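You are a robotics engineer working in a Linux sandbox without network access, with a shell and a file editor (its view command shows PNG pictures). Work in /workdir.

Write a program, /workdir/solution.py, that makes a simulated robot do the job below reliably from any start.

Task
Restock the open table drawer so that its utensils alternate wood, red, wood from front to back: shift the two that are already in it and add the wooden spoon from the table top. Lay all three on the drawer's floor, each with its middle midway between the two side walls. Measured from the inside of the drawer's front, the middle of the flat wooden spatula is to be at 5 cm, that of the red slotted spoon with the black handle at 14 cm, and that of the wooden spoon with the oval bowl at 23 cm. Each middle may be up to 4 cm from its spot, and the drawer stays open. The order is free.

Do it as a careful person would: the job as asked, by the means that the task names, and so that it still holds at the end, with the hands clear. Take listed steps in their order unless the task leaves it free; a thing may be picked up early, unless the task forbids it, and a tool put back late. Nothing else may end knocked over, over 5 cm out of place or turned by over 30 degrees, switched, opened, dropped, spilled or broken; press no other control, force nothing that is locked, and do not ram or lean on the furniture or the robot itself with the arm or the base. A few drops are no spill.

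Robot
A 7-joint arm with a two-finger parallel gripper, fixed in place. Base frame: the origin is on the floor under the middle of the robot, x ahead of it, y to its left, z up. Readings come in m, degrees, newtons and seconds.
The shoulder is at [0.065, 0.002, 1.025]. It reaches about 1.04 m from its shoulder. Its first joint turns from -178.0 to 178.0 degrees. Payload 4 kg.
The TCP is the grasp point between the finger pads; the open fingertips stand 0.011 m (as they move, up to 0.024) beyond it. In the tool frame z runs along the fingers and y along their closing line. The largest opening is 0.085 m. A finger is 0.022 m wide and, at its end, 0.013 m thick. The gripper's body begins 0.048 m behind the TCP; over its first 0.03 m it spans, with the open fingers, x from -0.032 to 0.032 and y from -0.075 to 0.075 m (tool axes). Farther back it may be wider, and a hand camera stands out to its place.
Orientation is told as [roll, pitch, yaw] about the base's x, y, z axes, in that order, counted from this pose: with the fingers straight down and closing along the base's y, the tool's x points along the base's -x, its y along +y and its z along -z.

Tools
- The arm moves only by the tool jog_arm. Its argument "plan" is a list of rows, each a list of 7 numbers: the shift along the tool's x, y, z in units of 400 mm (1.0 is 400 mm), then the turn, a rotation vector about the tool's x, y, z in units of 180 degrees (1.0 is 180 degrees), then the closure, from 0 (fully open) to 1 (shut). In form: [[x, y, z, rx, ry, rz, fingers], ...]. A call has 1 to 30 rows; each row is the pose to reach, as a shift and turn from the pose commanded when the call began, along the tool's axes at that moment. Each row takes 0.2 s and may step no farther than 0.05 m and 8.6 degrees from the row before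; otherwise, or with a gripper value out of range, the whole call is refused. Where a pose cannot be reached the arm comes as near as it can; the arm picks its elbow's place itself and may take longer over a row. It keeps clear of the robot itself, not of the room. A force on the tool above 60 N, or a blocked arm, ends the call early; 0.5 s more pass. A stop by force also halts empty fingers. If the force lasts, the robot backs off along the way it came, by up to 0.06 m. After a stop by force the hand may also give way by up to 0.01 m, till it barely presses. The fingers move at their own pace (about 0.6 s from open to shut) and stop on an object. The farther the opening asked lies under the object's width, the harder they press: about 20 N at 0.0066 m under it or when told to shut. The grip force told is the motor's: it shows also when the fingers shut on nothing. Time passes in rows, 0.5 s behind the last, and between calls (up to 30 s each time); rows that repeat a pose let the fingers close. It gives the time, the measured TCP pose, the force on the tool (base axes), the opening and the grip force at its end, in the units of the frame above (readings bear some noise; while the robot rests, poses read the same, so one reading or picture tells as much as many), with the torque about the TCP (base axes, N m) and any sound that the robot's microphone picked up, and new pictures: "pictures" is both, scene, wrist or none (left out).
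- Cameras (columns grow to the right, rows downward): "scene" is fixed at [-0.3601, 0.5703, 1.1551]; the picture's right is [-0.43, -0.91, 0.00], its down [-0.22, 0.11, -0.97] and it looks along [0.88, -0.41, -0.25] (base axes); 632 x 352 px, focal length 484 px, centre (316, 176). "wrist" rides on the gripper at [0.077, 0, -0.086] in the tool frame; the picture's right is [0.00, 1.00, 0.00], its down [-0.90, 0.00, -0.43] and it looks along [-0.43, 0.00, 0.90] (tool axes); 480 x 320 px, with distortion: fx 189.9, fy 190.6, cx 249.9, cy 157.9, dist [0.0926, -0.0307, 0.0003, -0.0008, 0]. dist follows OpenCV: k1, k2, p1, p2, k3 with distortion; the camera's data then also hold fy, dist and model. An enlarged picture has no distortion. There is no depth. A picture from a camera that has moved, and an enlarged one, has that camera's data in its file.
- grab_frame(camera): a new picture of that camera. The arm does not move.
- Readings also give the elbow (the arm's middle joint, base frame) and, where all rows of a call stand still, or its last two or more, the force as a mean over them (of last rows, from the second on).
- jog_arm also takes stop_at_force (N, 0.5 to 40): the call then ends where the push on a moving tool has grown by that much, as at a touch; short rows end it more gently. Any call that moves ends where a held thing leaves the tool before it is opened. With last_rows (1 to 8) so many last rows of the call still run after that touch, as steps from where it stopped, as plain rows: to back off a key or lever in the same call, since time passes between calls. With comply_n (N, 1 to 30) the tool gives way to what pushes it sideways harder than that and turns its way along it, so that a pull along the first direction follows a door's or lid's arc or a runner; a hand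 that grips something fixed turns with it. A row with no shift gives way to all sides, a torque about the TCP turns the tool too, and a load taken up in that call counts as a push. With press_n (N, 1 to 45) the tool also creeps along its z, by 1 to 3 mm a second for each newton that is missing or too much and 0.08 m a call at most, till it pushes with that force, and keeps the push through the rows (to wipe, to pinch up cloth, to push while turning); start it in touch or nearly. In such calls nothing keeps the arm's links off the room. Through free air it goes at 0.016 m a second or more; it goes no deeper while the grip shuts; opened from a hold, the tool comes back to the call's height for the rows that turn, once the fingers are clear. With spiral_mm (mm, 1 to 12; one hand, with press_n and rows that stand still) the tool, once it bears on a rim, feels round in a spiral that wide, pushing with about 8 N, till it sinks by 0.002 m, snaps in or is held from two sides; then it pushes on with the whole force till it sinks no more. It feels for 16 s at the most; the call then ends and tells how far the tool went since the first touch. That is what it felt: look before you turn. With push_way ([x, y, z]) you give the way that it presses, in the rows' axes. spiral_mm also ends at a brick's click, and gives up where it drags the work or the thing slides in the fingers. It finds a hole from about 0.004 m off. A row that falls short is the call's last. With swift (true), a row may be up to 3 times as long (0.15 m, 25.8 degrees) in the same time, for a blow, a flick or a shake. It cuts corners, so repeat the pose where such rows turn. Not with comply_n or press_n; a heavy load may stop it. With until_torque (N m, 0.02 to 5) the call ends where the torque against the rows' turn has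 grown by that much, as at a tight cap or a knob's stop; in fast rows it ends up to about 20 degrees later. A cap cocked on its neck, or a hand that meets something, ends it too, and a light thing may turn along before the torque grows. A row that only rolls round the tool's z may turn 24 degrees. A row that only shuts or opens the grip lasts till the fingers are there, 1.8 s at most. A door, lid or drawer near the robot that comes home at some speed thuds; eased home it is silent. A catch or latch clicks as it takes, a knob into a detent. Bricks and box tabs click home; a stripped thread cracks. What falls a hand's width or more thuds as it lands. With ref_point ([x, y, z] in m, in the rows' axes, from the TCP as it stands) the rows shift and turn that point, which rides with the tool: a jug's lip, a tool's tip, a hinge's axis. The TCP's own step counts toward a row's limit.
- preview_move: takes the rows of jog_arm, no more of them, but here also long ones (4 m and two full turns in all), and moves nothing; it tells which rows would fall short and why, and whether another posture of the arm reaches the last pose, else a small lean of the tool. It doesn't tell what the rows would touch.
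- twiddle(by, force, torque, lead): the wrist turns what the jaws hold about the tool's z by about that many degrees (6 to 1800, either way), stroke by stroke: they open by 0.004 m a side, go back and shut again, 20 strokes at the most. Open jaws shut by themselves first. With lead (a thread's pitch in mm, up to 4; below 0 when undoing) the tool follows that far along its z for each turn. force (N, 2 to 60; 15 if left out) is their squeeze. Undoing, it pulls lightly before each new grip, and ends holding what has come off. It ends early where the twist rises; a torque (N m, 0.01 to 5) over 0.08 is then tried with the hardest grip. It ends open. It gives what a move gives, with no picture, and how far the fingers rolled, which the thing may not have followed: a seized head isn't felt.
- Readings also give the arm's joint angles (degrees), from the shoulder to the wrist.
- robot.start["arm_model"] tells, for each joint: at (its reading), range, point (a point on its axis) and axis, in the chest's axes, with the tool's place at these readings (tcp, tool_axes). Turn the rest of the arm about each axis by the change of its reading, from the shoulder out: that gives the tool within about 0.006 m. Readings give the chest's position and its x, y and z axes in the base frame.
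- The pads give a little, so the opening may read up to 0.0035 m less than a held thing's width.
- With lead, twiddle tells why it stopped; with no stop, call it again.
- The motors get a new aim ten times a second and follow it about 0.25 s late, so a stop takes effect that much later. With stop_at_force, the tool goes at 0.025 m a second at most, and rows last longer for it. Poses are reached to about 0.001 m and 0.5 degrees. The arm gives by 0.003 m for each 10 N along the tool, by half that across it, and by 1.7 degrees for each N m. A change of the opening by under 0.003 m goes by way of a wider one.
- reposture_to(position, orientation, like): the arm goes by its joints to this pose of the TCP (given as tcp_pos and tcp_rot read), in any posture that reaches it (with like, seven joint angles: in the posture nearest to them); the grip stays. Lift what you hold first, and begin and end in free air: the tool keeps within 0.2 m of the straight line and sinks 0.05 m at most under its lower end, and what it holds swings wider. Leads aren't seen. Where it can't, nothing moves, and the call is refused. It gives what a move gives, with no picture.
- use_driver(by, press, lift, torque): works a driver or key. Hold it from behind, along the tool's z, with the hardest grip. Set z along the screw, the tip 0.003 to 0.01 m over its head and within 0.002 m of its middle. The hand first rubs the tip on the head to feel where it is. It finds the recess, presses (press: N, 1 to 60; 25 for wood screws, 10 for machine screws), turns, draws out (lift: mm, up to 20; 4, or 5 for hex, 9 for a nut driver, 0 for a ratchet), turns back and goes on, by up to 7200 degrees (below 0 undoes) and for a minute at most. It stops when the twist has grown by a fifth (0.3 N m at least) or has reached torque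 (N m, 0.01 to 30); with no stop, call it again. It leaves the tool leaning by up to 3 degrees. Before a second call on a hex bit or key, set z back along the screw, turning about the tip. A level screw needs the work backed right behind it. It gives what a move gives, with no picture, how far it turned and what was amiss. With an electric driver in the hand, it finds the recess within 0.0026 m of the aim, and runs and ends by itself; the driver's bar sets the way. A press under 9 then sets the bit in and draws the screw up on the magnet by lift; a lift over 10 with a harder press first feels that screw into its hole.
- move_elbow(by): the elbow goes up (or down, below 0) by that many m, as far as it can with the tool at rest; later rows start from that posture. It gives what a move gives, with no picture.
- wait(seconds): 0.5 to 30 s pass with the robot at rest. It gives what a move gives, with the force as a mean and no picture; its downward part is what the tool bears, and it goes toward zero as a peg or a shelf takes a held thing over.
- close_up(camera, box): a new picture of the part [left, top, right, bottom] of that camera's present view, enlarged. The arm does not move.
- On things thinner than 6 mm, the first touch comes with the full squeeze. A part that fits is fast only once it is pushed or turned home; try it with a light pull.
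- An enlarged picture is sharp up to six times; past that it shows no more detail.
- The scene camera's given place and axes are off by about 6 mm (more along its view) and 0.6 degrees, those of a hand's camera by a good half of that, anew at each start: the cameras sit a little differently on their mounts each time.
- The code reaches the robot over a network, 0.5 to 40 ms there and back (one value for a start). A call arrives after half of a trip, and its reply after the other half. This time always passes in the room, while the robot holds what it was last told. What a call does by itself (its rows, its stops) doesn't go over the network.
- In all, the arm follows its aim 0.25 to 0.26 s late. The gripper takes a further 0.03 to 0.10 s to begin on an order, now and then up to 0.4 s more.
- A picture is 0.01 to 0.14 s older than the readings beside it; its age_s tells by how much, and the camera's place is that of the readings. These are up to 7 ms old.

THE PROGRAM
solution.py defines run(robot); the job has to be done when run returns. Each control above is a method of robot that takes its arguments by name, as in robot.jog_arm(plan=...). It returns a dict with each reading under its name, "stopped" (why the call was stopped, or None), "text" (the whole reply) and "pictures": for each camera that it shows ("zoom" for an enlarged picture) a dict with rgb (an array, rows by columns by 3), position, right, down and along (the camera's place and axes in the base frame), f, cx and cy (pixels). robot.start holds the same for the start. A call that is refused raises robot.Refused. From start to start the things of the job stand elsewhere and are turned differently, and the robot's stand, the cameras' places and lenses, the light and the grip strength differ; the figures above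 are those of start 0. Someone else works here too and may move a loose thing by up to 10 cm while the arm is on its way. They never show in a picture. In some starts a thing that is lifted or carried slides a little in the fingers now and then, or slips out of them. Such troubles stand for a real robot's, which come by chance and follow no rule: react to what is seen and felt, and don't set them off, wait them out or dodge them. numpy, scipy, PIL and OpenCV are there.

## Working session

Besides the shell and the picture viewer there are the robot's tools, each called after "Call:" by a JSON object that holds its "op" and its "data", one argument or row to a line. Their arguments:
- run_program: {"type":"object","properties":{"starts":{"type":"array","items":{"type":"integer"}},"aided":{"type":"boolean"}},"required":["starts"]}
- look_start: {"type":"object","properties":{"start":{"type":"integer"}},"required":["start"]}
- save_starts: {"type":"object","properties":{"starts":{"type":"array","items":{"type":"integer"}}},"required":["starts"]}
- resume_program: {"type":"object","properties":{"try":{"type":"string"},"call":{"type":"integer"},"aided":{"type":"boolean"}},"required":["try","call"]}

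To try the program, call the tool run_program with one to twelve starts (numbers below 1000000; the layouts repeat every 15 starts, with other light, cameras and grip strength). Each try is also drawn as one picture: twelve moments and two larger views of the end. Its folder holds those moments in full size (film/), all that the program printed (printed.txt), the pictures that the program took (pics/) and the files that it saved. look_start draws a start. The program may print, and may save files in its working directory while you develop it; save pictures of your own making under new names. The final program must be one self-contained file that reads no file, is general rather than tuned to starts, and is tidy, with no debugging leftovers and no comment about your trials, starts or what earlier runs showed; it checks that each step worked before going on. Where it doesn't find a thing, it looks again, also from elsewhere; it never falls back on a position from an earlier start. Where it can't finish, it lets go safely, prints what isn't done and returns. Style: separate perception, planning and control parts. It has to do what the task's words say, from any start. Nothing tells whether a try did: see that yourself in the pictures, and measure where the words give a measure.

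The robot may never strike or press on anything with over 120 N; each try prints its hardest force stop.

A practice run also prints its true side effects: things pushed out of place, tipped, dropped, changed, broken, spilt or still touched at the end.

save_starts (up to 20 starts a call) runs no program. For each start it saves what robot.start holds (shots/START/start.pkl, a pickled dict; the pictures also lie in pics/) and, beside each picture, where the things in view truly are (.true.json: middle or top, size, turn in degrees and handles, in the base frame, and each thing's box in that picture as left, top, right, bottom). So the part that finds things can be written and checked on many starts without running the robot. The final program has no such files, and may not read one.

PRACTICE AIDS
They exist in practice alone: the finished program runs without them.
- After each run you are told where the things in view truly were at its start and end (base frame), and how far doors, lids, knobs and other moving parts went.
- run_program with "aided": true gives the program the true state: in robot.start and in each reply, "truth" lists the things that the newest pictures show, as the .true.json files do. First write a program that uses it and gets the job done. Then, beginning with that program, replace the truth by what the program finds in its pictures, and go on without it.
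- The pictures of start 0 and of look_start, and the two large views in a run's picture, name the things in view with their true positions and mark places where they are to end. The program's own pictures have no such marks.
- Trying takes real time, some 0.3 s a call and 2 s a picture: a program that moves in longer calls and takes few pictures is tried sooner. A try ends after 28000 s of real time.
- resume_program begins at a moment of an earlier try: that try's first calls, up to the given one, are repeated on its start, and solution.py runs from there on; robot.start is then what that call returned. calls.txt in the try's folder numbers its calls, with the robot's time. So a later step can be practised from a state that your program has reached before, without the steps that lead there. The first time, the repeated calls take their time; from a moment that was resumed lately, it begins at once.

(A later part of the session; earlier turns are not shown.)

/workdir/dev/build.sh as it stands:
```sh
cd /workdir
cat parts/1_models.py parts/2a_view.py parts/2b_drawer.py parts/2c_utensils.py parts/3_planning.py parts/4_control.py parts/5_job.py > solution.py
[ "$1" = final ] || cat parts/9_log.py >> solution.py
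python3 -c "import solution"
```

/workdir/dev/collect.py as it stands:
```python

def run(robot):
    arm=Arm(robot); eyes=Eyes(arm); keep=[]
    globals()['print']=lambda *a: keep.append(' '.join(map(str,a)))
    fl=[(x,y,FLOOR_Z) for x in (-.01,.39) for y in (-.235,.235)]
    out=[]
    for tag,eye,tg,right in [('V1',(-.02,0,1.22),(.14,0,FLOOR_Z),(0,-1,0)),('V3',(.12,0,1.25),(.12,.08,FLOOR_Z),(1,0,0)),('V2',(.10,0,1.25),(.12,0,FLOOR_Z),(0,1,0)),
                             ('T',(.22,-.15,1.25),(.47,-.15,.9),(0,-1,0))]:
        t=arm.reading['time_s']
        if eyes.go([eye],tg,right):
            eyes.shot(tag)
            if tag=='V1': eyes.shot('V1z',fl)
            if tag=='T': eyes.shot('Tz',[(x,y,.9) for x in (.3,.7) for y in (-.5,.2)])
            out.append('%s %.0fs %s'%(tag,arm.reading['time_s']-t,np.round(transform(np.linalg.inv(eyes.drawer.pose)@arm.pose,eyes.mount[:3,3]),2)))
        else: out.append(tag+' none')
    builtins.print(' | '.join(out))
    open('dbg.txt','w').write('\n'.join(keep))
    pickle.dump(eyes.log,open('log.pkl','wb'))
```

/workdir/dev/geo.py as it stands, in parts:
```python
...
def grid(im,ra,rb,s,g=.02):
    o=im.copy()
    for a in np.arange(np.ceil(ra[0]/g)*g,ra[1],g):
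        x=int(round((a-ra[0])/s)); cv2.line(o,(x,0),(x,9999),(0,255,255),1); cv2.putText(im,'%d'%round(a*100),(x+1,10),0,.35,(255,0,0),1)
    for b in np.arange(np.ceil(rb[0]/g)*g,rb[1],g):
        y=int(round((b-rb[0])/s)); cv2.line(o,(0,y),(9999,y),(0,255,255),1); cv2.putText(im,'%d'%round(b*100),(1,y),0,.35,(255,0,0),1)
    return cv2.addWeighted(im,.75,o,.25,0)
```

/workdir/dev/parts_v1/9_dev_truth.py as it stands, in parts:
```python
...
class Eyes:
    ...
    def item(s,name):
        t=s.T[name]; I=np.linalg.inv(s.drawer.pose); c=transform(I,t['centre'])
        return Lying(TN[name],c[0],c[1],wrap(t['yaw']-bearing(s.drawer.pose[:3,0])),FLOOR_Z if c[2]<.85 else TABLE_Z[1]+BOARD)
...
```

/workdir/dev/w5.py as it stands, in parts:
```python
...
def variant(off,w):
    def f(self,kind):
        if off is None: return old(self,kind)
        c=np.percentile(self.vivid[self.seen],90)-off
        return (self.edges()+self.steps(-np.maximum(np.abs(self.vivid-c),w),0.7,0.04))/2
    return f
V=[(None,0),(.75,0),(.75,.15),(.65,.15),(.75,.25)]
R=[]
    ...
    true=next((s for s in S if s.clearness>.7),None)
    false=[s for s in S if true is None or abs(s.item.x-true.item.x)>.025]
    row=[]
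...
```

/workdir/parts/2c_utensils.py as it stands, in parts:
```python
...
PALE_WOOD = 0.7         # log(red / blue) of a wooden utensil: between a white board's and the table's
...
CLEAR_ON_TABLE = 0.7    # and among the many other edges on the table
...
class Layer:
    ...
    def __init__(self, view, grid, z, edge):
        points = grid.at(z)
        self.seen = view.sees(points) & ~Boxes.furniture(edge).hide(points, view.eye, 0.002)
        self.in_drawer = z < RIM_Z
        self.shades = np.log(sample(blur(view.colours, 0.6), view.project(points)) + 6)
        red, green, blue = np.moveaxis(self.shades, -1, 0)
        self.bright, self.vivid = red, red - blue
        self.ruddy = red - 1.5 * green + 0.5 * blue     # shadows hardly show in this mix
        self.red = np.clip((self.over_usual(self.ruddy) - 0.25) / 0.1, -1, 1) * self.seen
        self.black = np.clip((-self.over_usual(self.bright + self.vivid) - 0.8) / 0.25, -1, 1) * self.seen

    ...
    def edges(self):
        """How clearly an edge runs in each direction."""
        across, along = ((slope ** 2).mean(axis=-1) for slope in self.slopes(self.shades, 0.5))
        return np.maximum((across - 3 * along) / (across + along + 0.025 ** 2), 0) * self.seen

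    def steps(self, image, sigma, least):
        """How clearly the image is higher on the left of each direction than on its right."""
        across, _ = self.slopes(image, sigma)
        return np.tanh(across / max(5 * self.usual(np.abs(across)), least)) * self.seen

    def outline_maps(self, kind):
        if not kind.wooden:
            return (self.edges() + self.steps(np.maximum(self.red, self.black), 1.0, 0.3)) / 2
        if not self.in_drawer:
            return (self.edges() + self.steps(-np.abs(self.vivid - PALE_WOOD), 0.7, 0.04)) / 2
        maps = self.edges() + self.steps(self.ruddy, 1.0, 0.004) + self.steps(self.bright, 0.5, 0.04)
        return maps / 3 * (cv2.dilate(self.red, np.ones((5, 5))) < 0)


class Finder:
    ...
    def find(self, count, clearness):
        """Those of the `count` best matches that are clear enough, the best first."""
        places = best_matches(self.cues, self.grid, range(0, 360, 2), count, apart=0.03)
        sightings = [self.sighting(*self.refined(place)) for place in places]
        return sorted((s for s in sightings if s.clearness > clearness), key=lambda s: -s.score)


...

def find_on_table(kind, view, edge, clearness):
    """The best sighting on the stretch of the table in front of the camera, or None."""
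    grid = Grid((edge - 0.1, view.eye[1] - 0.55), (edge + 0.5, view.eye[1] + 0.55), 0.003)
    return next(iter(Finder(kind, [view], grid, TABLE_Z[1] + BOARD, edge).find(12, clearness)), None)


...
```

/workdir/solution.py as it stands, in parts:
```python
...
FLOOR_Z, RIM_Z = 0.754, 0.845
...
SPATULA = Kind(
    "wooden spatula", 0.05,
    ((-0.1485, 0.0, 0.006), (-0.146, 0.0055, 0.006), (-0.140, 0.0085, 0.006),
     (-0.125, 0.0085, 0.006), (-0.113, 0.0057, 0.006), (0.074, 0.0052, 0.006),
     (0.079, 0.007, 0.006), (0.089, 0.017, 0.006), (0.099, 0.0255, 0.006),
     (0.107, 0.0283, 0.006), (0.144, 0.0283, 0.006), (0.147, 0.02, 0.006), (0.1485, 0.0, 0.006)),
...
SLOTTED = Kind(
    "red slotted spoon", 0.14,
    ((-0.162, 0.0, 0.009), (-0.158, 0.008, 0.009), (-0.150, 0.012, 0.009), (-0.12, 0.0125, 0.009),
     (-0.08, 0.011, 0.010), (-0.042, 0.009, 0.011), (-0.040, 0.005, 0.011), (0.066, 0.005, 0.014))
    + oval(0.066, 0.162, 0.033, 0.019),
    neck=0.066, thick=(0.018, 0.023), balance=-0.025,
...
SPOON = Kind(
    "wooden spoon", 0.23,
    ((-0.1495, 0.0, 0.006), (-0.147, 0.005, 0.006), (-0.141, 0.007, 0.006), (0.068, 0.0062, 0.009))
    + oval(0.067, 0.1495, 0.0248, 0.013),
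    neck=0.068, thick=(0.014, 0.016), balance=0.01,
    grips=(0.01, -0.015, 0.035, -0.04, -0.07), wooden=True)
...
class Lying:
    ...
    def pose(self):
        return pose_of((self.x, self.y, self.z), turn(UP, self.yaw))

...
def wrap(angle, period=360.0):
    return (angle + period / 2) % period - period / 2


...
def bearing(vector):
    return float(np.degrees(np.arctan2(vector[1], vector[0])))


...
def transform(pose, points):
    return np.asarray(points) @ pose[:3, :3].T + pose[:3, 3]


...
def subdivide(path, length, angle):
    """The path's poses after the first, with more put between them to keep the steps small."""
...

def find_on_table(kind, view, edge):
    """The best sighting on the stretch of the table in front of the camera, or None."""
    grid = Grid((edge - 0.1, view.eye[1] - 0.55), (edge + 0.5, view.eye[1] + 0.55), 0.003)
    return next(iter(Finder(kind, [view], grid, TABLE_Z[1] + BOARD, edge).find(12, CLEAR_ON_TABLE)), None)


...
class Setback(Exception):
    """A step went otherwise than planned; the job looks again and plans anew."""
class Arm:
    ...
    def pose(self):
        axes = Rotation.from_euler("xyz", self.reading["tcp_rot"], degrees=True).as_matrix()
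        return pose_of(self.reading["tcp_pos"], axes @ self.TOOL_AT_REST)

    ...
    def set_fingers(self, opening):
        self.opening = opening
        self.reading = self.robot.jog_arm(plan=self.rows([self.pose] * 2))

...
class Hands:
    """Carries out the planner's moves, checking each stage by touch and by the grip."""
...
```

```bash
cd /workdir && python3 - <<'E'
s=open('dev/w5.py').read()
a=s.index("        c=np.percentile"); b=s.index("    return f")
s=s[:a]+'''        if off=='med':
            u=np.uint8(np.clip(self.vivid*100,0,255)); bg=cv2.medianBlur(u,w)/100
            im=np.abs(self.vivid-np.float32(bg))
        elif off=='both':
            u=np.uint8(np.clip(self.vivid*100,0,255)); bg=np.float32(cv2.medianBlur(u,w)/100)
            return (self.edges()+self.steps(self.vivid,0.7,0.04)*np.where(bg<.7,1,-1))/2
        else: im=-np.maximum(np.abs(self.vivid-off),w)
        return (self.edges()+self.steps(im,0.7,0.04))/2
'''+s[b:]
s=s.replace("V=[(None,0),(.75,0),(.75,.15),(.65,.15),(.75,.25)]","V=[(None,0),(.7,.2),('med',37),('med',25),('both',31)]").replace("(true is None or","(true is None or").replace("abs(s.item.x-true.item.x)>.025","abs(s.item.x-true.item.x)>.025 and s.clearness<.75")
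open('dev/w5.py','w').write(s)
E
python3 dev/w5.py 0 > dev/a.txt & python3 dev/w5.py 1 > dev/b.txt; wait;  grep -h -e ^65 -e ^74 -e ^77 -e ^69 -e ^60 -e min dev/a.txt dev/b.txt
```

```text
60 nan/0.57 nan/0.57 nan/0.52 nan/0.37 nan/0.55
60 nan/0.46 nan/0.46 nan/0.35 nan/0.38 nan/0.45
60 0.93/0.46 0.87/0.47 0.95/0.33 0.95/0.30 0.93/0.51
60 0.89/0.57 0.84/0.58 0.73/0.38 0.67/0.38 0.89/0.55
60 0.88/0.56 0.82/0.57 0.71/0.40 0.69/0.32 0.89/0.55
65 0.74/0.52 0.65/0.48 0.86/0.28 0.82/0.27 0.84/0.51
69 0.83/0.54 0.73/0.53 0.88/0.31 0.78/0.27 0.86/0.51
69 0.83/0.44 0.76/0.44 0.87/0.35 0.84/0.37 0.84/0.45
69 0.88/0.52 0.80/0.51 0.91/0.28 0.91/0.36 0.89/0.50
69 0.89/0.55 0.89/0.54 0.47/0.27 0.56/0.26 0.86/0.53
74 0.71/0.48 0.65/0.44 0.87/0.34 0.81/0.27 0.84/0.49
74 0.79/0.47 0.68/0.47 0.87/0.37 0.85/0.40 0.84/0.46
77 0.86/0.47 0.82/0.47 0.88/0.38 0.80/0.40 0.85/0.47
77 0.88/0.48 0.87/0.47 0.62/0.38 0.63/0.40 0.84/0.48
77 0.86/0.00 0.86/0.00 0.58/0.00 0.61/0.00 0.83/0.00
min true [0.71 0.65 0.47 0.56 0.83] mean [0.86 0.82 0.84 0.81 0.86] max false [0.58 0.58 0.55 0.43 0.87] mean [0.48 0.47 0.35 0.34 0.48]
60 0.91/0.51 0.86/0.53 0.92/0.32 0.89/0.29 0.91/0.52
60 nan/0.57 nan/0.59 nan/0.35 nan/0.33 nan/0.55
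60 0.87/0.60 0.81/0.58 0.69/0.33 0.69/0.34 0.85/0.60
60 0.90/0.54 0.87/0.55 0.91/0.38 0.91/0.39 0.91/0.52
60 0.92/0.59 0.92/0.58 0.70/0.38 0.68/0.37 0.86/0.56
65 0.77/0.48 0.70/0.47 0.90/0.41 0.85/0.39 0.88/0.47
69 0.85/0.57 0.75/0.57 0.91/0.35 0.87/0.41 0.89/0.50
69 0.91/0.53 0.88/0.50 0.91/0.52 0.91/0.52 0.91/0.53
69 0.88/0.50 0.83/0.49 0.91/0.91 0.91/0.42 0.90/0.90
69 0.89/0.00 0.89/0.00 0.51/0.00 0.56/0.00 0.85/0.00
74 0.79/0.69 0.71/0.65 0.89/0.41 0.83/0.37 0.87/0.46
74 0.88/0.46 0.81/0.42 0.92/0.39 0.92/0.42 0.92/0.48
77 0.92/0.44 0.90/0.41 0.92/0.41 0.89/0.40 0.92/0.42
77 0.88/0.51 0.88/0.51 0.58/0.24 0.61/0.28 0.83/0.50
77 0.86/0.00 0.86/0.00 0.57/0.00 0.60/0.00 0.83/0.00
min true [0.77 0.7  0.51 0.56 0.83] mean [0.9  0.88 0.87 0.85 0.9 ] max false [0.69 0.65 0.91 0.53 0.9 ] mean [0.49 0.48 0.42 0.39 0.49]
```

```bash
cd /workdir && python3 - <<'E'
def sub(f,a,b):
    s=open(f).read(); assert s.count(a)==1,(f,a,s.count(a)); open(f,'w').write(s.replace(a,b))
f='parts/2c_utensils.py'
sub(f,'def find_on_table(kind, view, edge, clearness):','def find_on_table(kind, view, edge):')
sub(f,'find(12, clearness)','find(12, CLEAR_ON_TABLE)')
sub(f,'''            return (self.edges() + self.steps(-np.abs(self.vivid - PALE_WOOD), 0.7, 0.04)) / 2
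''','''            on_board = cv2.medianBlur(np.uint8(self.vivid < PALE_WOOD), int(0.09 / self.cell) | 1)
            return (self.edges() + self.steps(self.vivid, 0.7, 0.04) * np.where(on_board, 1, -1)) / 2
''')
sub(f,'''        self.in_drawer = z < RIM_Z
''','''        self.in_drawer, self.cell = z < RIM_Z, grid.cell
''')
E
cat > parts/9_drop.py <<'E'


# ---- dev scenario: let go in mid-carry, log the truth ----
_run2=run
def run(robot):
    rng=np.random.default_rng(int(abs(robot.start['pictures']['wrist']['rgb'].astype(int).sum())))
    todo={SPOON:1, SLOTTED:int(rng.random()<.5), SPATULA:int(rng.random()<.5)}
    st={}; g=open('truth.txt','w')
    tr,mv,cu=Hands.transfer,Hands.move,Eyes.close_up
    def transfer(self,plan): st['plan']=plan; return tr(self,plan)
    def move(self,path):
        plan=st.get('plan')
        if plan and path is plan.carry and todo[plan.item.kind]:
            todo[plan.item.kind]-=1
            poses=subdivide([self.pose,*path],.01,5)
            if not plan.item.in_drawer:
                ok=[i for i,p in enumerate(poses) if p[0,3]<.325 and abs(p[1,3])<.08 and p[2,3]>.9]
            else: ok=range(len(poses)//4,len(poses))
            k=int(rng.choice(ok)); mv(self,poses[:k+1][::-2][::-1])
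            print('DROP',plan.item.kind.name,poses[k][:3,3].round(3))
            self.arm.set_fingers(.035); self.arm.opening=0
            self.arm.set_fingers(0.0)
            raise Setback('dropped on purpose')
        return mv(self,path)
    def close_up(self,corners):
        v=cu(self,corners)
        r=self.robot.grab_frame(camera='wrist'); T=r.get('truth') or []
        T=T['things'] if isinstance(T,dict) else T
        into=np.linalg.inv(self.drawer.pose)
        g.write('%.0f truth '%r['time_s']+' '.join('<%s %s %.1f>'%(t['name'][-9:],transform(into,t['centre']).round(3),wrap(t['yaw']-bearing(self.drawer.pose[:3,0]))) for t in T if t['name'] in ('wooden spatula','slotted spoon','wooden spoon'))+'\n'); g.flush()
        return v
    Hands.transfer,Hands.move,Eyes.close_up=transfer,move,close_up
    try: _run2(robot)
    finally: Hands.transfer,Hands.move,Eyes.close_up=tr,mv,cu
E
sh dev/build.sh; cp solution.py dev/last_dev.py; cat parts/9_drop.py >> solution.py; python3 -c "import solution"; grep -n truth dev/collect.py parts/9_dev_truth.py | head -8
```

```text
parts/9_dev_truth.py:16:        for c,P in s.robot.start['pictures'].items(): s.log.append(dict(tag='start_'+c,pic=P,tool=arm.pose,w=arm.width,truth=dict(s.T),drawer=s.drawer.pose))
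parts/9_dev_truth.py:18:        for t in o.get('truth') or []: s.T[t['name']]=t
parts/9_dev_truth.py:28:        s.note(o); s.log.append(dict(tag=tag,pic=list(o['pictures'].values())[0],tool=s.arm.pose,w=s.arm.width,truth=dict(s.T),drawer=s.drawer.pose))
```

Call:
{"op": "run_program", "data": {
  "starts": [90,91,92,93,94,95,96,97],
  "aided": true
}}

```text
start 90: the program crashed; ended at 20 s after 13 calls; force stops 0; side effects: none; picture: runs/013_start90/film.png
truly, at the start (base frame, m): wooden spatula middle [0.396, 0.304, 0.759], turned -45.0 degrees; spoon drawer top [0.444, 0.352, 0.754], turned -45.0 degrees; slotted spoon middle [0.536, 0.439, 0.765], turned -70.0 degrees; wooden spoon middle [0.814, 0.352, 0.919], turned -45.0 degrees; second table drawer middle [0.402, 0.31, 0.782], slid to 0.33 (shut 0.0, open 0.33)
truly, at the end (base frame, m): wooden spatula middle [0.396, 0.304, 0.759], turned -45.0 degrees; spoon drawer top [0.444, 0.352, 0.754], turned -45.0 degrees; slotted spoon middle [0.536, 0.439, 0.765], turned -70.0 degrees; wooden spoon middle [0.814, 0.352, 0.919], turned -45.0 degrees; second table drawer middle [0.402, 0.31, 0.782], slid to 0.33 (shut 0.0, open 0.33)
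truly, parts that move: second table drawer slides from 0 (shut) to 330 (open) mm: 330 at the start, 330 to 330 on the way, 330 at the end
Traceback (most recent call last):
  File "solution.py", line 1551, in run
    try: _run2(robot)
         ~~~~~^^^^^^^
  File "solution.py", line 1508, in run
    try: _run(robot)
         ~~~~^^^^^^^
  File "solution.py", line 1463, in run
    job.work()
    ~~~~~~~~^^
  File "solution.py", line 1432, in work
    self.look()
    ~~~~~~~~~^^
  File "solution.py", line 1398, in look
    self.items = self.eyes.survey(self.inside, self.idle)
                 ~~~~~~~~~~~~~~~~^^^^^^^^^^^^^^^^^^^^^^^^
  File "solution.py", line 1247, in survey
    views.append(self.close_up([(x, y, FLOOR_Z) for x in (0, DEPTH) for y in (-0.235, 0.235)]))
                 ~~~~~~~~~~~~~^^^^^^^^^^^^^^^^^^^^^^^^^^^^^^^^^^^^^^^^^^^^^^^^^^^^^^^^^^^^^^^^
  File "solution.py", line 1548, in close_up
    g.write('%.0f truth '%r['time_s']+' '.join('<%s %s %.1f>'%(t['name'][-9:],transform(into,t['centre']).round(3),wrap(t['yaw']-bearing(self.drawer.pose[:3,0]))) for t in T if t['name'] in ('wooden spatula','slotted spoon','wooden spoon'))+'\n'); g.flush()
                          ~^^^^^^^^^^
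KeyError: 'time_s'

start 91: the program crashed; ended at 12 s after 13 calls; force stops 0; side effects: none; picture: runs/013_start91/film.png
truly, at the start (base frame, m): wooden spatula middle [0.587, 0.241, 0.759], turned -135.0 degrees; spoon drawer top [0.635, 0.192, 0.754], turned -135.0 degrees; slotted spoon middle [0.682, 0.143, 0.765], turned -143.0 degrees; wooden spoon middle [0.634, -0.178, 0.919], turned -135.0 degrees; second table drawer middle [0.593, 0.234, 0.782], slid to 0.33 (shut 0.0, open 0.33); worn chopping board middle [0.634, -0.178, 0.906], turned -138.0 degrees; non-slip mat middle [0.74, -0.12, 0.901], turned -130.0 degrees
truly, at the end (base frame, m): wooden spatula middle [0.587, 0.241, 0.759], turned -135.0 degrees; spoon drawer top [0.635, 0.192, 0.754], turned -135.0 degrees; slotted spoon middle [0.682, 0.143, 0.765], turned -143.0 degrees; wooden spoon middle [0.634, -0.178, 0.919], turned -135.0 degrees; second table drawer middle [0.593, 0.234, 0.782], slid to 0.33 (shut 0.0, open 0.33)
truly, parts that move: second table drawer slides from 0 (shut) to 330 (open) mm: 330 at the start, 330 to 330 on the way, 330 at the end
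Traceback (most recent call last):
  File "solution.py", line 1551, in run
    try: _run2(robot)
         ~~~~~^^^^^^^
  File "solution.py", line 1508, in run
    try: _run(robot)
         ~~~~^^^^^^^
  File "solution.py", line 1463, in run
    job.work()
    ~~~~~~~~^^
  File "solution.py", line 1432, in work
    self.look()
    ~~~~~~~~~^^
  File "solution.py", line 1398, in look
    self.items = self.eyes.survey(self.inside, self.idle)
                 ~~~~~~~~~~~~~~~~^^^^^^^^^^^^^^^^^^^^^^^^
  File "solution.py", line 1247, in survey
    views.append(self.close_up([(x, y, FLOOR_Z) for x in (0, DEPTH) for y in (-0.235, 0.235)]))
                 ~~~~~~~~~~~~~^^^^^^^^^^^^^^^^^^^^^^^^^^^^^^^^^^^^^^^^^^^^^^^^^^^^^^^^^^^^^^^^
  File "solution.py", line 1548, in close_up
    g.write('%.0f truth '%r['time_s']+' '.join('<%s %s %.1f>'%(t['name'][-9:],transform(into,t['centre']).round(3),wrap(t['yaw']-bearing(self.drawer.pose[:3,0]))) for t in T if t['name'] in ('wooden spatula','slotted spoon','wooden spoon'))+'\n'); g.flush()
                          ~^^^^^^^^^^
KeyError: 'time_s'

start 92: the program crashed; ended at 19 s after 13 calls; force stops 0; side effects: none; picture: runs/013_start92/film.png
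truly, at the start (base frame, m): wooden spatula middle [0.445, 0.311, 0.759], turned -135.0 degrees; spoon drawer top [0.494, 0.263, 0.754], turned -135.0 degrees; slotted spoon middle [0.567, 0.194, 0.765], turned 14.0 degrees; wooden spoon middle [0.493, -0.107, 0.919], turned -135.0 degrees; worn chopping board middle [0.493, -0.107, 0.906], turned -138.0 degrees; non-slip mat middle [0.598, -0.049, 0.901], turned -130.0 degrees
truly, at the end (base frame, m): wooden spatula middle [0.445, 0.311, 0.759], turned -135.0 degrees; spoon drawer top [0.494, 0.263, 0.754], turned -135.0 degrees; slotted spoon middle [0.567, 0.194, 0.765], turned 14.0 degrees; wooden spoon middle [0.493, -0.107, 0.919], turned -135.0 degrees; second table drawer middle [0.452, 0.305, 0.782], slid to 0.33 (shut 0.0, open 0.33)
truly, parts that move: second table drawer slides from 0 (shut) to 330 (open) mm: 330 at the start, 330 to 330 on the way, 330 at the end
Traceback (most recent call last):
  File "solution.py", line 1551, in run
    try: _run2(robot)
         ~~~~~^^^^^^^
  File "solution.py", line 1508, in run
    try: _run(robot)
         ~~~~^^^^^^^
  File "solution.py", line 1463, in run
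    job.work()
    ~~~~~~~~^^
  File "solution.py", line 1432, in work
    self.look()
    ~~~~~~~~~^^
  File "solution.py", line 1398, in look
    self.items = self.eyes.survey(self.inside, self.idle)
                 ~~~~~~~~~~~~~~~~^^^^^^^^^^^^^^^^^^^^^^^^
  File "solution.py", line 1247, in survey
    views.append(self.close_up([(x, y, FLOOR_Z) for x in (0, DEPTH) for y in (-0.235, 0.235)]))
                 ~~~~~~~~~~~~~^^^^^^^^^^^^^^^^^^^^^^^^^^^^^^^^^^^^^^^^^^^^^^^^^^^^^^^^^^^^^^^^
  File "solution.py", line 1548, in close_up
    g.write('%.0f truth '%r['time_s']+' '.join('<%s %s %.1f>'%(t['name'][-9:],transform(into,t['centre']).round(3),wrap(t['yaw']-bearing(self.drawer.pose[:3,0]))) for t in T if t['name'] in ('wooden spatula','slotted spoon','wooden spoon'))+'\n'); g.flush()
                          ~^^^^^^^^^^
KeyError: 'time_s'

start 93: the program crashed; ended at 24 s after 13 calls; force stops 0; side effects: none; picture: runs/013_start93/film.png
truly, at the start (base frame, m): wooden spatula middle [0.395, 0.535, 0.759], turned -90.0 degrees; spoon drawer top [0.463, 0.535, 0.754], turned -90.0 degrees; slotted spoon middle [0.55, 0.551, 0.765], turned -105.0 degrees; wooden spoon middle [0.724, 0.273, 0.919], turned -90.0 degrees; worn chopping board middle [0.724, 0.273, 0.906], turned -93.0 degrees; third table drawer middle [0.734, -0.04, 0.782], slid to 0.0 (shut 0.0, open 0.33)
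truly, at the end (base frame, m): wooden spatula middle [0.395, 0.535, 0.759], turned -90.0 degrees; spoon drawer top [0.463, 0.535, 0.754], turned -90.0 degrees; slotted spoon middle [0.55, 0.551, 0.765], turned -105.0 degrees; wooden spoon middle [0.724, 0.273, 0.919], turned -90.0 degrees; second table drawer middle [0.404, 0.535, 0.782], slid to 0.33 (shut 0.0, open 0.33)
truly, parts that move: third table drawer slides from 0 (shut) to 330 (open) mm: 0 at the start, 0 to 0 on the way, 0 at the end; second table drawer slides from 0 (shut) to 330 (open) mm: 330 at the start, 330 to 330 on the way, 330 at the end
Traceback (most recent call last):
  File "solution.py", line 1551, in run
    try: _run2(robot)
         ~~~~~^^^^^^^
  File "solution.py", line 1508, in run
    try: _run(robot)
         ~~~~^^^^^^^
  File "solution.py", line 1463, in run
    job.work()
    ~~~~~~~~^^
  File "solution.py", line 1432, in work
    self.look()
    ~~~~~~~~~^^
  File "solution.py", line 1398, in look
    self.items = self.eyes.survey(self.inside, self.idle)
                 ~~~~~~~~~~~~~~~~^^^^^^^^^^^^^^^^^^^^^^^^
  File "solution.py", line 1247, in survey
    views.append(self.close_up([(x, y, FLOOR_Z) for x in (0, DEPTH) for y in (-0.235, 0.235)]))
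                 ~~~~~~~~~~~~~^^^^^^^^^^^^^^^^^^^^^^^^^^^^^^^^^^^^^^^^^^^^^^^^^^^^^^^^^^^^^^^^
  File "solution.py", line 1548, in close_up
    g.write('%.0f truth '%r['time_s']+' '.join('<%s %s %.1f>'%(t['name'][-9:],transform(into,t['centre']).round(3),wrap(t['yaw']-bearing(self.drawer.pose[:3,0]))) for t in T if t['name'] in ('wooden spatula','slotted spoon','wooden spoon'))+'\n'); g.flush()
                          ~^^^^^^^^^^
KeyError: 'time_s'

start 94: the program crashed; ended at 16 s after 13 calls; force stops 0; side effects: none; picture: runs/013_start94/film.png
truly, at the start (base frame, m): wooden spatula middle [0.685, -0.245, 0.759], turned 180.0 degrees; spoon drawer top [0.685, -0.313, 0.754], turned 180.0 degrees; slotted spoon middle [0.672, -0.378, 0.765], turned -166.0 degrees; wooden spoon middle [0.423, -0.574, 0.919], turned 180.0 degrees
truly, at the end (base frame, m): wooden spatula middle [0.685, -0.245, 0.759], turned 180.0 degrees; spoon drawer top [0.685, -0.313, 0.754], turned 180.0 degrees; slotted spoon middle [0.672, -0.378, 0.765], turned -166.0 degrees; wooden spoon middle [0.423, -0.574, 0.919], turned 180.0 degrees; second table drawer middle [0.685, -0.254, 0.782], slid to 0.33 (shut 0.0, open 0.33)
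truly, parts that move: second table drawer slides from 0 (shut) to 330 (open) mm: 330 at the start, 330 to 330 on the way, 330 at the end
Traceback (most recent call last):
  File "solution.py", line 1551, in run
    try: _run2(robot)
         ~~~~~^^^^^^^
  File "solution.py", line 1508, in run
    try: _run(robot)
         ~~~~^^^^^^^
  File "solution.py", line 1463, in run
    job.work()
    ~~~~~~~~^^
  File "solution.py", line 1432, in work
    self.look()
    ~~~~~~~~~^^
  File "solution.py", line 1398, in look
    self.items = self.eyes.survey(self.inside, self.idle)
                 ~~~~~~~~~~~~~~~~^^^^^^^^^^^^^^^^^^^^^^^^
  File "solution.py", line 1247, in survey
    views.append(self.close_up([(x, y, FLOOR_Z) for x in (0, DEPTH) for y in (-0.235, 0.235)]))
                 ~~~~~~~~~~~~~^^^^^^^^^^^^^^^^^^^^^^^^^^^^^^^^^^^^^^^^^^^^^^^^^^^^^^^^^^^^^^^^
  File "solution.py", line 1548, in close_up
    g.write('%.0f truth '%r['time_s']+' '.join('<%s %s %.1f>'%(t['name'][-9:],transform(into,t['centre']).round(3),wrap(t['yaw']-bearing(self.drawer.pose[:3,0]))) for t in T if t['name'] in ('wooden spatula','slotted spoon','wooden spoon'))+'\n'); g.flush()
                          ~^^^^^^^^^^
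KeyError: 'time_s'

start 95: the program crashed; ended at 14 s after 13 calls; force stops 0; side effects: none; picture: runs/013_start95/film.png
truly, at the start (base frame, m): wooden spatula middle [0.293, 0.545, 0.759], turned -72.0 degrees; spoon drawer top [0.363, 0.535, 0.754], turned -90.0 degrees; slotted spoon middle [0.465, 0.516, 0.765], turned -76.0 degrees; wooden spoon middle [0.624, 0.273, 0.919], turned -90.0 degrees; worn chopping board middle [0.624, 0.273, 0.906], turned -93.0 degrees; third table drawer middle [0.634, -0.04, 0.782], slid to 0.0 (shut 0.0, open 0.33); non-slip mat middle [0.658, 0.388, 0.901], turned -85.0 degrees
truly, at the end (base frame, m): wooden spatula middle [0.293, 0.545, 0.759], turned -72.0 degrees; spoon drawer top [0.363, 0.535, 0.754], turned -90.0 degrees; slotted spoon middle [0.465, 0.516, 0.765], turned -76.0 degrees; wooden spoon middle [0.624, 0.273, 0.919], turned -90.0 degrees; second table drawer middle [0.304, 0.535, 0.782], slid to 0.33 (shut 0.0, open 0.33)
truly, parts that move: third table drawer slides from 0 (shut) to 330 (open) mm: 0 at the start, 0 to 0 on the way, 0 at the end; second table drawer slides from 0 (shut) to 330 (open) mm: 330 at the start, 330 to 330 on the way, 330 at the end
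Traceback (most recent call last):
  File "solution.py", line 1551, in run
    try: _run2(robot)
         ~~~~~^^^^^^^
  File "solution.py", line 1508, in run
    try: _run(robot)
         ~~~~^^^^^^^
  File "solution.py", line 1463, in run
    job.work()
    ~~~~~~~~^^
  File "solution.py", line 1432, in work
    self.look()
    ~~~~~~~~~^^
  File "solution.py", line 1398, in look
    self.items = self.eyes.survey(self.inside, self.idle)
                 ~~~~~~~~~~~~~~~~^^^^^^^^^^^^^^^^^^^^^^^^
  File "solution.py", line 1247, in survey
    views.append(self.close_up([(x, y, FLOOR_Z) for x in (0, DEPTH) for y in (-0.235, 0.235)]))
                 ~~~~~~~~~~~~~^^^^^^^^^^^^^^^^^^^^^^^^^^^^^^^^^^^^^^^^^^^^^^^^^^^^^^^^^^^^^^^^
  File "solution.py", line 1548, in close_up
    g.write('%.0f truth '%r['time_s']+' '.join('<%s %s %.1f>'%(t['name'][-9:],transform(into,t['centre']).round(3),wrap(t['yaw']-bearing(self.drawer.pose[:3,0]))) for t in T if t['name'] in ('wooden spatula','slotted spoon','wooden spoon'))+'\n'); g.flush()
                          ~^^^^^^^^^^
KeyError: 'time_s'

start 96: the program crashed; ended at 16 s after 15 calls; force stops 0; side effects: none; picture: runs/013_start96/film.png
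truly, at the start (base frame, m): wooden spatula middle [0.195, 0.585, 0.759], turned -90.0 degrees; spoon drawer top [0.263, 0.585, 0.754], turned -90.0 degrees; slotted spoon middle [0.359, 0.597, 0.765], turned 93.0 degrees; wooden spoon middle [0.524, 0.323, 0.919], turned -90.0 degrees; second table drawer middle [0.204, 0.585, 0.782], slid to 0.33 (shut 0.0, open 0.33)
truly, at the end (base frame, m): wooden spatula middle [0.195, 0.585, 0.759], turned -90.0 degrees; spoon drawer top [0.263, 0.585, 0.754], turned -90.0 degrees; slotted spoon middle [0.359, 0.597, 0.765], turned 93.0 degrees; wooden spoon middle [0.524, 0.323, 0.919], turned -90.0 degrees; second table drawer middle [0.204, 0.585, 0.782], slid to 0.33 (shut 0.0, open 0.33)
truly, parts that move: second table drawer slides from 0 (shut) to 330 (open) mm: 330 at the start, 330 to 330 on the way, 330 at the end
Traceback (most recent call last):
  File "solution.py", line 1551, in run
    try: _run2(robot)
         ~~~~~^^^^^^^
  File "solution.py", line 1508, in run
    try: _run(robot)
         ~~~~^^^^^^^
  File "solution.py", line 1463, in run
    job.work()
    ~~~~~~~~^^
  File "solution.py", line 1432, in work
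    self.look()
    ~~~~~~~~~^^
  File "solution.py", line 1398, in look
    self.items = self.eyes.survey(self.inside, self.idle)
                 ~~~~~~~~~~~~~~~~^^^^^^^^^^^^^^^^^^^^^^^^
  File "solution.py", line 1247, in survey
    views.append(self.close_up([(x, y, FLOOR_Z) for x in (0, DEPTH) for y in (-0.235, 0.235)]))
                 ~~~~~~~~~~~~~^^^^^^^^^^^^^^^^^^^^^^^^^^^^^^^^^^^^^^^^^^^^^^^^^^^^^^^^^^^^^^^^
  File "solution.py", line 1548, in close_up
    g.write('%.0f truth '%r['time_s']+' '.join('<%s %s %.1f>'%(t['name'][-9:],transform(into,t['centre']).round(3),wrap(t['yaw']-bearing(self.drawer.pose[:3,0]))) for t in T if t['name'] in ('wooden spatula','slotted spoon','wooden spoon'))+'\n'); g.flush()
                          ~^^^^^^^^^^
KeyError: 'time_s'

start 97: the program crashed; ended at 16 s after 13 calls; force stops 0; side effects: none; picture: runs/013_start97/film.png
truly, at the start (base frame, m): wooden spatula middle [0.551, 0.276, 0.759], turned -135.0 degrees; spoon drawer top [0.6, 0.228, 0.754], turned -135.0 degrees; slotted spoon middle [0.602, 0.178, 0.765], turned -145.0 degrees; wooden spoon middle [0.599, -0.142, 0.919], turned -135.0 degrees
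truly, at the end (base frame, m): wooden spatula middle [0.551, 0.276, 0.759], turned -135.0 degrees; spoon drawer top [0.6, 0.228, 0.754], turned -135.0 degrees; slotted spoon middle [0.602, 0.178, 0.765], turned -145.0 degrees; wooden spoon middle [0.599, -0.142, 0.919], turned -135.0 degrees; second table drawer middle [0.558, 0.27, 0.782], slid to 0.33 (shut 0.0, open 0.33)
truly, parts that move: second table drawer slides from 0 (shut) to 330 (open) mm: 330 at the start, 330 to 330 on the way, 330 at the end
Traceback (most recent call last):
  File "solution.py", line 1551, in run
    try: _run2(robot)
         ~~~~~^^^^^^^
  File "solution.py", line 1508, in run
    try: _run(robot)
         ~~~~^^^^^^^
  File "solution.py", line 1463, in run
    job.work()
    ~~~~~~~~^^
  File "solution.py", line 1432, in work
    self.look()
    ~~~~~~~~~^^
  File "solution.py", line 1398, in look
    self.items = self.eyes.survey(self.inside, self.idle)
                 ~~~~~~~~~~~~~~~~^^^^^^^^^^^^^^^^^^^^^^^^
  File "solution.py", line 1247, in survey
    views.append(self.close_up([(x, y, FLOOR_Z) for x in (0, DEPTH) for y in (-0.235, 0.235)]))
                 ~~~~~~~~~~~~~^^^^^^^^^^^^^^^^^^^^^^^^^^^^^^^^^^^^^^^^^^^^^^^^^^^^^^^^^^^^^^^^
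  File "solution.py", line 1548, in close_up
    g.write('%.0f truth '%r['time_s']+' '.join('<%s %s %.1f>'%(t['name'][-9:],transform(into,t['centre']).round(3),wrap(t['yaw']-bearing(self.drawer.pose[:3,0]))) for t in T if t['name'] in ('wooden spatula','slotted spoon','wooden spoon'))+'\n'); g.flush()
                          ~^^^^^^^^^^
KeyError: 'time_s'
```

```bash
cd /workdir && sed -i "s/%r\['time_s'\]/%self.arm.reading['time_s']/" parts/9_drop.py && sh dev/build.sh && cat parts/9_drop.py >> solution.py && python3 -c "import solution"
```

```text
(no output)
```

Call:
{"op": "run_program", "data": {
  "starts": [90,91,92],
  "aided": true
}}

```text
start 90: the program ran to its end; ended at 306 s after 136 calls; force stops 0; side effects: none; picture: runs/014_start90/film.png
truly, at the start (base frame, m): wooden spatula middle [0.396, 0.304, 0.759], turned -45.0 degrees; spoon drawer top [0.444, 0.352, 0.754], turned -45.0 degrees; slotted spoon middle [0.536, 0.439, 0.765], turned -70.0 degrees; wooden spoon middle [0.814, 0.352, 0.919], turned -45.0 degrees; second table drawer middle [0.402, 0.31, 0.782], slid to 0.33 (shut 0.0, open 0.33)
truly, at the end (base frame, m): wooden spatula middle [0.342, 0.251, 0.759], turned -45.0 degrees; spoon drawer top [0.444, 0.353, 0.754], turned -45.0 degrees; slotted spoon middle [0.412, 0.326, 0.765], turned -50.0 degrees; wooden spoon middle [0.463, 0.376, 0.761], turned -45.0 degrees; second table drawer middle [0.402, 0.311, 0.782], slid to 0.3296 (shut 0.0, open 0.33)
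truly, parts that move: second table drawer slides from 0 (shut) to 330 (open) mm: 330 at the start, 329.6 to 330 on the way, 329.6 at the end; third table drawer slides from 0 (shut) to 330 (open) mm: 0 at the start, 0 to 0 on the way, 0 at the end
DROP red slotted spoon [ 0.159 -0.039  0.813]
Looking again: dropped on purpose
DROP wooden spoon [ 0.218 -0.003  0.936]
Looking again: dropped on purpose
Done: wooden spatula 0.8 cm from its spot, red slotted spoon 2.1 cm from its spot, wooden spoon 0.4 cm from its spot.

start 91: the program ran to its end; ended at 438 s after 211 calls; force stops 0; side effects: none; picture: runs/014_start91/film.png
truly, at the start (base frame, m): wooden spatula middle [0.587, 0.241, 0.759], turned -135.0 degrees; spoon drawer top [0.635, 0.192, 0.754], turned -135.0 degrees; slotted spoon middle [0.682, 0.143, 0.765], turned -143.0 degrees; wooden spoon middle [0.634, -0.178, 0.919], turned -135.0 degrees; second table drawer middle [0.593, 0.234, 0.782], slid to 0.33 (shut 0.0, open 0.33); worn chopping board middle [0.634, -0.178, 0.906], turned -138.0 degrees; non-slip mat middle [0.74, -0.12, 0.901], turned -130.0 degrees
truly, at the end (base frame, m): wooden spatula middle [0.533, 0.294, 0.759], turned -135.0 degrees; spoon drawer top [0.635, 0.192, 0.754], turned -135.0 degrees; slotted spoon middle [0.592, 0.236, 0.765], turned -134.0 degrees; wooden spoon middle [0.653, 0.172, 0.761], turned -135.0 degrees; second table drawer middle [0.593, 0.234, 0.782], slid to 0.33 (shut 0.0, open 0.33)
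truly, parts that move: second table drawer slides from 0 (shut) to 330 (open) mm: 330 at the start, 330 to 330 on the way, 330 at the end; third table drawer slides from 0 (shut) to 330 (open) mm: 0 at the start, 0 to 0 on the way, 0 at the end
Looking again: stopped in row 8: the held thing left the tool; the commanded pose is now the measured one
Looking again: stopped in row 4: the held thing left the tool; the commanded pose is now the measured one
Looking again: stopped in row 4: the held thing left the tool; the commanded pose is now the measured one
Looking again: stopped in row 4: the held thing left the tool; the commanded pose is now the measured one
Done: wooden spatula 0.7 cm from its spot, red slotted spoon 0.5 cm from its spot, wooden spoon 0.2 cm from its spot.

start 92: the program ran to its end; ended at 483 s after 202 calls; force stops 0; side effects: none; picture: runs/014_start92/film.png
truly, at the start (base frame, m): wooden spatula middle [0.445, 0.311, 0.759], turned -135.0 degrees; spoon drawer top [0.494, 0.263, 0.754], turned -135.0 degrees; slotted spoon middle [0.567, 0.194, 0.765], turned 14.0 degrees; wooden spoon middle [0.493, -0.107, 0.919], turned -135.0 degrees; worn chopping board middle [0.493, -0.107, 0.906], turned -138.0 degrees; non-slip mat middle [0.598, -0.049, 0.901], turned -130.0 degrees
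truly, at the end (base frame, m): wooden spatula middle [0.392, 0.36, 0.759], turned -135.0 degrees; spoon drawer top [0.494, 0.263, 0.754], turned -135.0 degrees; slotted spoon middle [0.449, 0.306, 0.765], turned 46.0 degrees; wooden spoon middle [0.509, 0.245, 0.761], turned -135.0 degrees; second table drawer middle [0.452, 0.305, 0.782], slid to 0.33 (shut 0.0, open 0.33)
truly, parts that move: second table drawer slides from 0 (shut) to 330 (open) mm: 330 at the start, 330 to 330 on the way, 330 at the end; third table drawer slides from 0 (shut) to 330 (open) mm: 0 at the start, 0 to 0 on the way, 0 at the end
Looking again: the wooden spatula isn't where it was
DROP wooden spatula [0.089 0.034 0.804]
Looking again: dropped on purpose
DROP wooden spoon [ 0.278 -0.01   0.98 ]
Looking again: dropped on purpose
Looking again: the wooden spoon isn't where it was
Done: wooden spatula 1.0 cm from its spot, red slotted spoon 0.1 cm from its spot, wooden spoon 0.4 cm from its spot.
```

```bash
cd /workdir && ls parts dev runs | head -120 && wc -l parts/* && cat dev/build.sh
```

```text
dev:
a.txt
b.txt
base.py
build.sh
c1.py
c2.py
c3.py
coarse.pkl
collect.py
f1.py
f2.py
geo.py
last_dev.py
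lib.py
m1.py
m2.py
m3.py
mont.py
ms0.png
ms1.png
mw.png
p1.py
p2.py
p3.py
p4.py
p5.py
pL.txt
pO.txt
pP.txt
parts_v1
show.py
sim.py
t1.py
t2.py
t3.py
t4.py
u0.py
u1.py
u2.py
u3.py
u4.py
u5.py
u6.py
u7.py
v.png
v2.png
w1.py
w2.py
w3.py
w4.py
w5.py

parts:
1_models.py
2a_view.py
2b_drawer.py
2c_utensils.py
3_planning.py
4_control.py
5_job.py
9_dev_truth.py
9_drop.py
9_log.py

runs:
002_start12
003_start12
004_start0
004_start12
005_start0
006_start0
006_start6
007_start16
007_start17
007_start18
007_start19
007_start20
007_start22
007_start23
007_start24
007_start25
007_start26
007_start28
007_start29
009_start30
009_start31
009_start32
009_start33
009_start34
009_start35
009_start36
009_start38
009_start39
009_start40
009_start43
009_start44
010_start50
010_start54
010_start60
011_start61
011_start62
011_start63
011_start64
011_start70
011_start75
012_start65
012_start66
012_start67
012_start68
012_start69
012_start71
012_start72
012_start73
012_start74
012_start76
012_start77
012_start78
013_start90
013_start91
  323 parts/1_models.py
  123 parts/2a_view.py
  136 parts/2b_drawer.py
  165 parts/2c_utensils.py
  322 parts/3_planning.py
  294 parts/4_control.py
  105 parts/5_job.py
   83 parts/9_dev_truth.py
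   34 parts/9_drop.py
   50 parts/9_log.py
 1635 total
cd /workdir
cat parts/1_models.py parts/2a_view.py parts/2b_drawer.py parts/2c_utensils.py parts/3_planning.py parts/4_control.py parts/5_job.py > solution.py
[ "$1" = final ] || cat parts/9_log.py >> solution.py
python3 -c "import solution"
```

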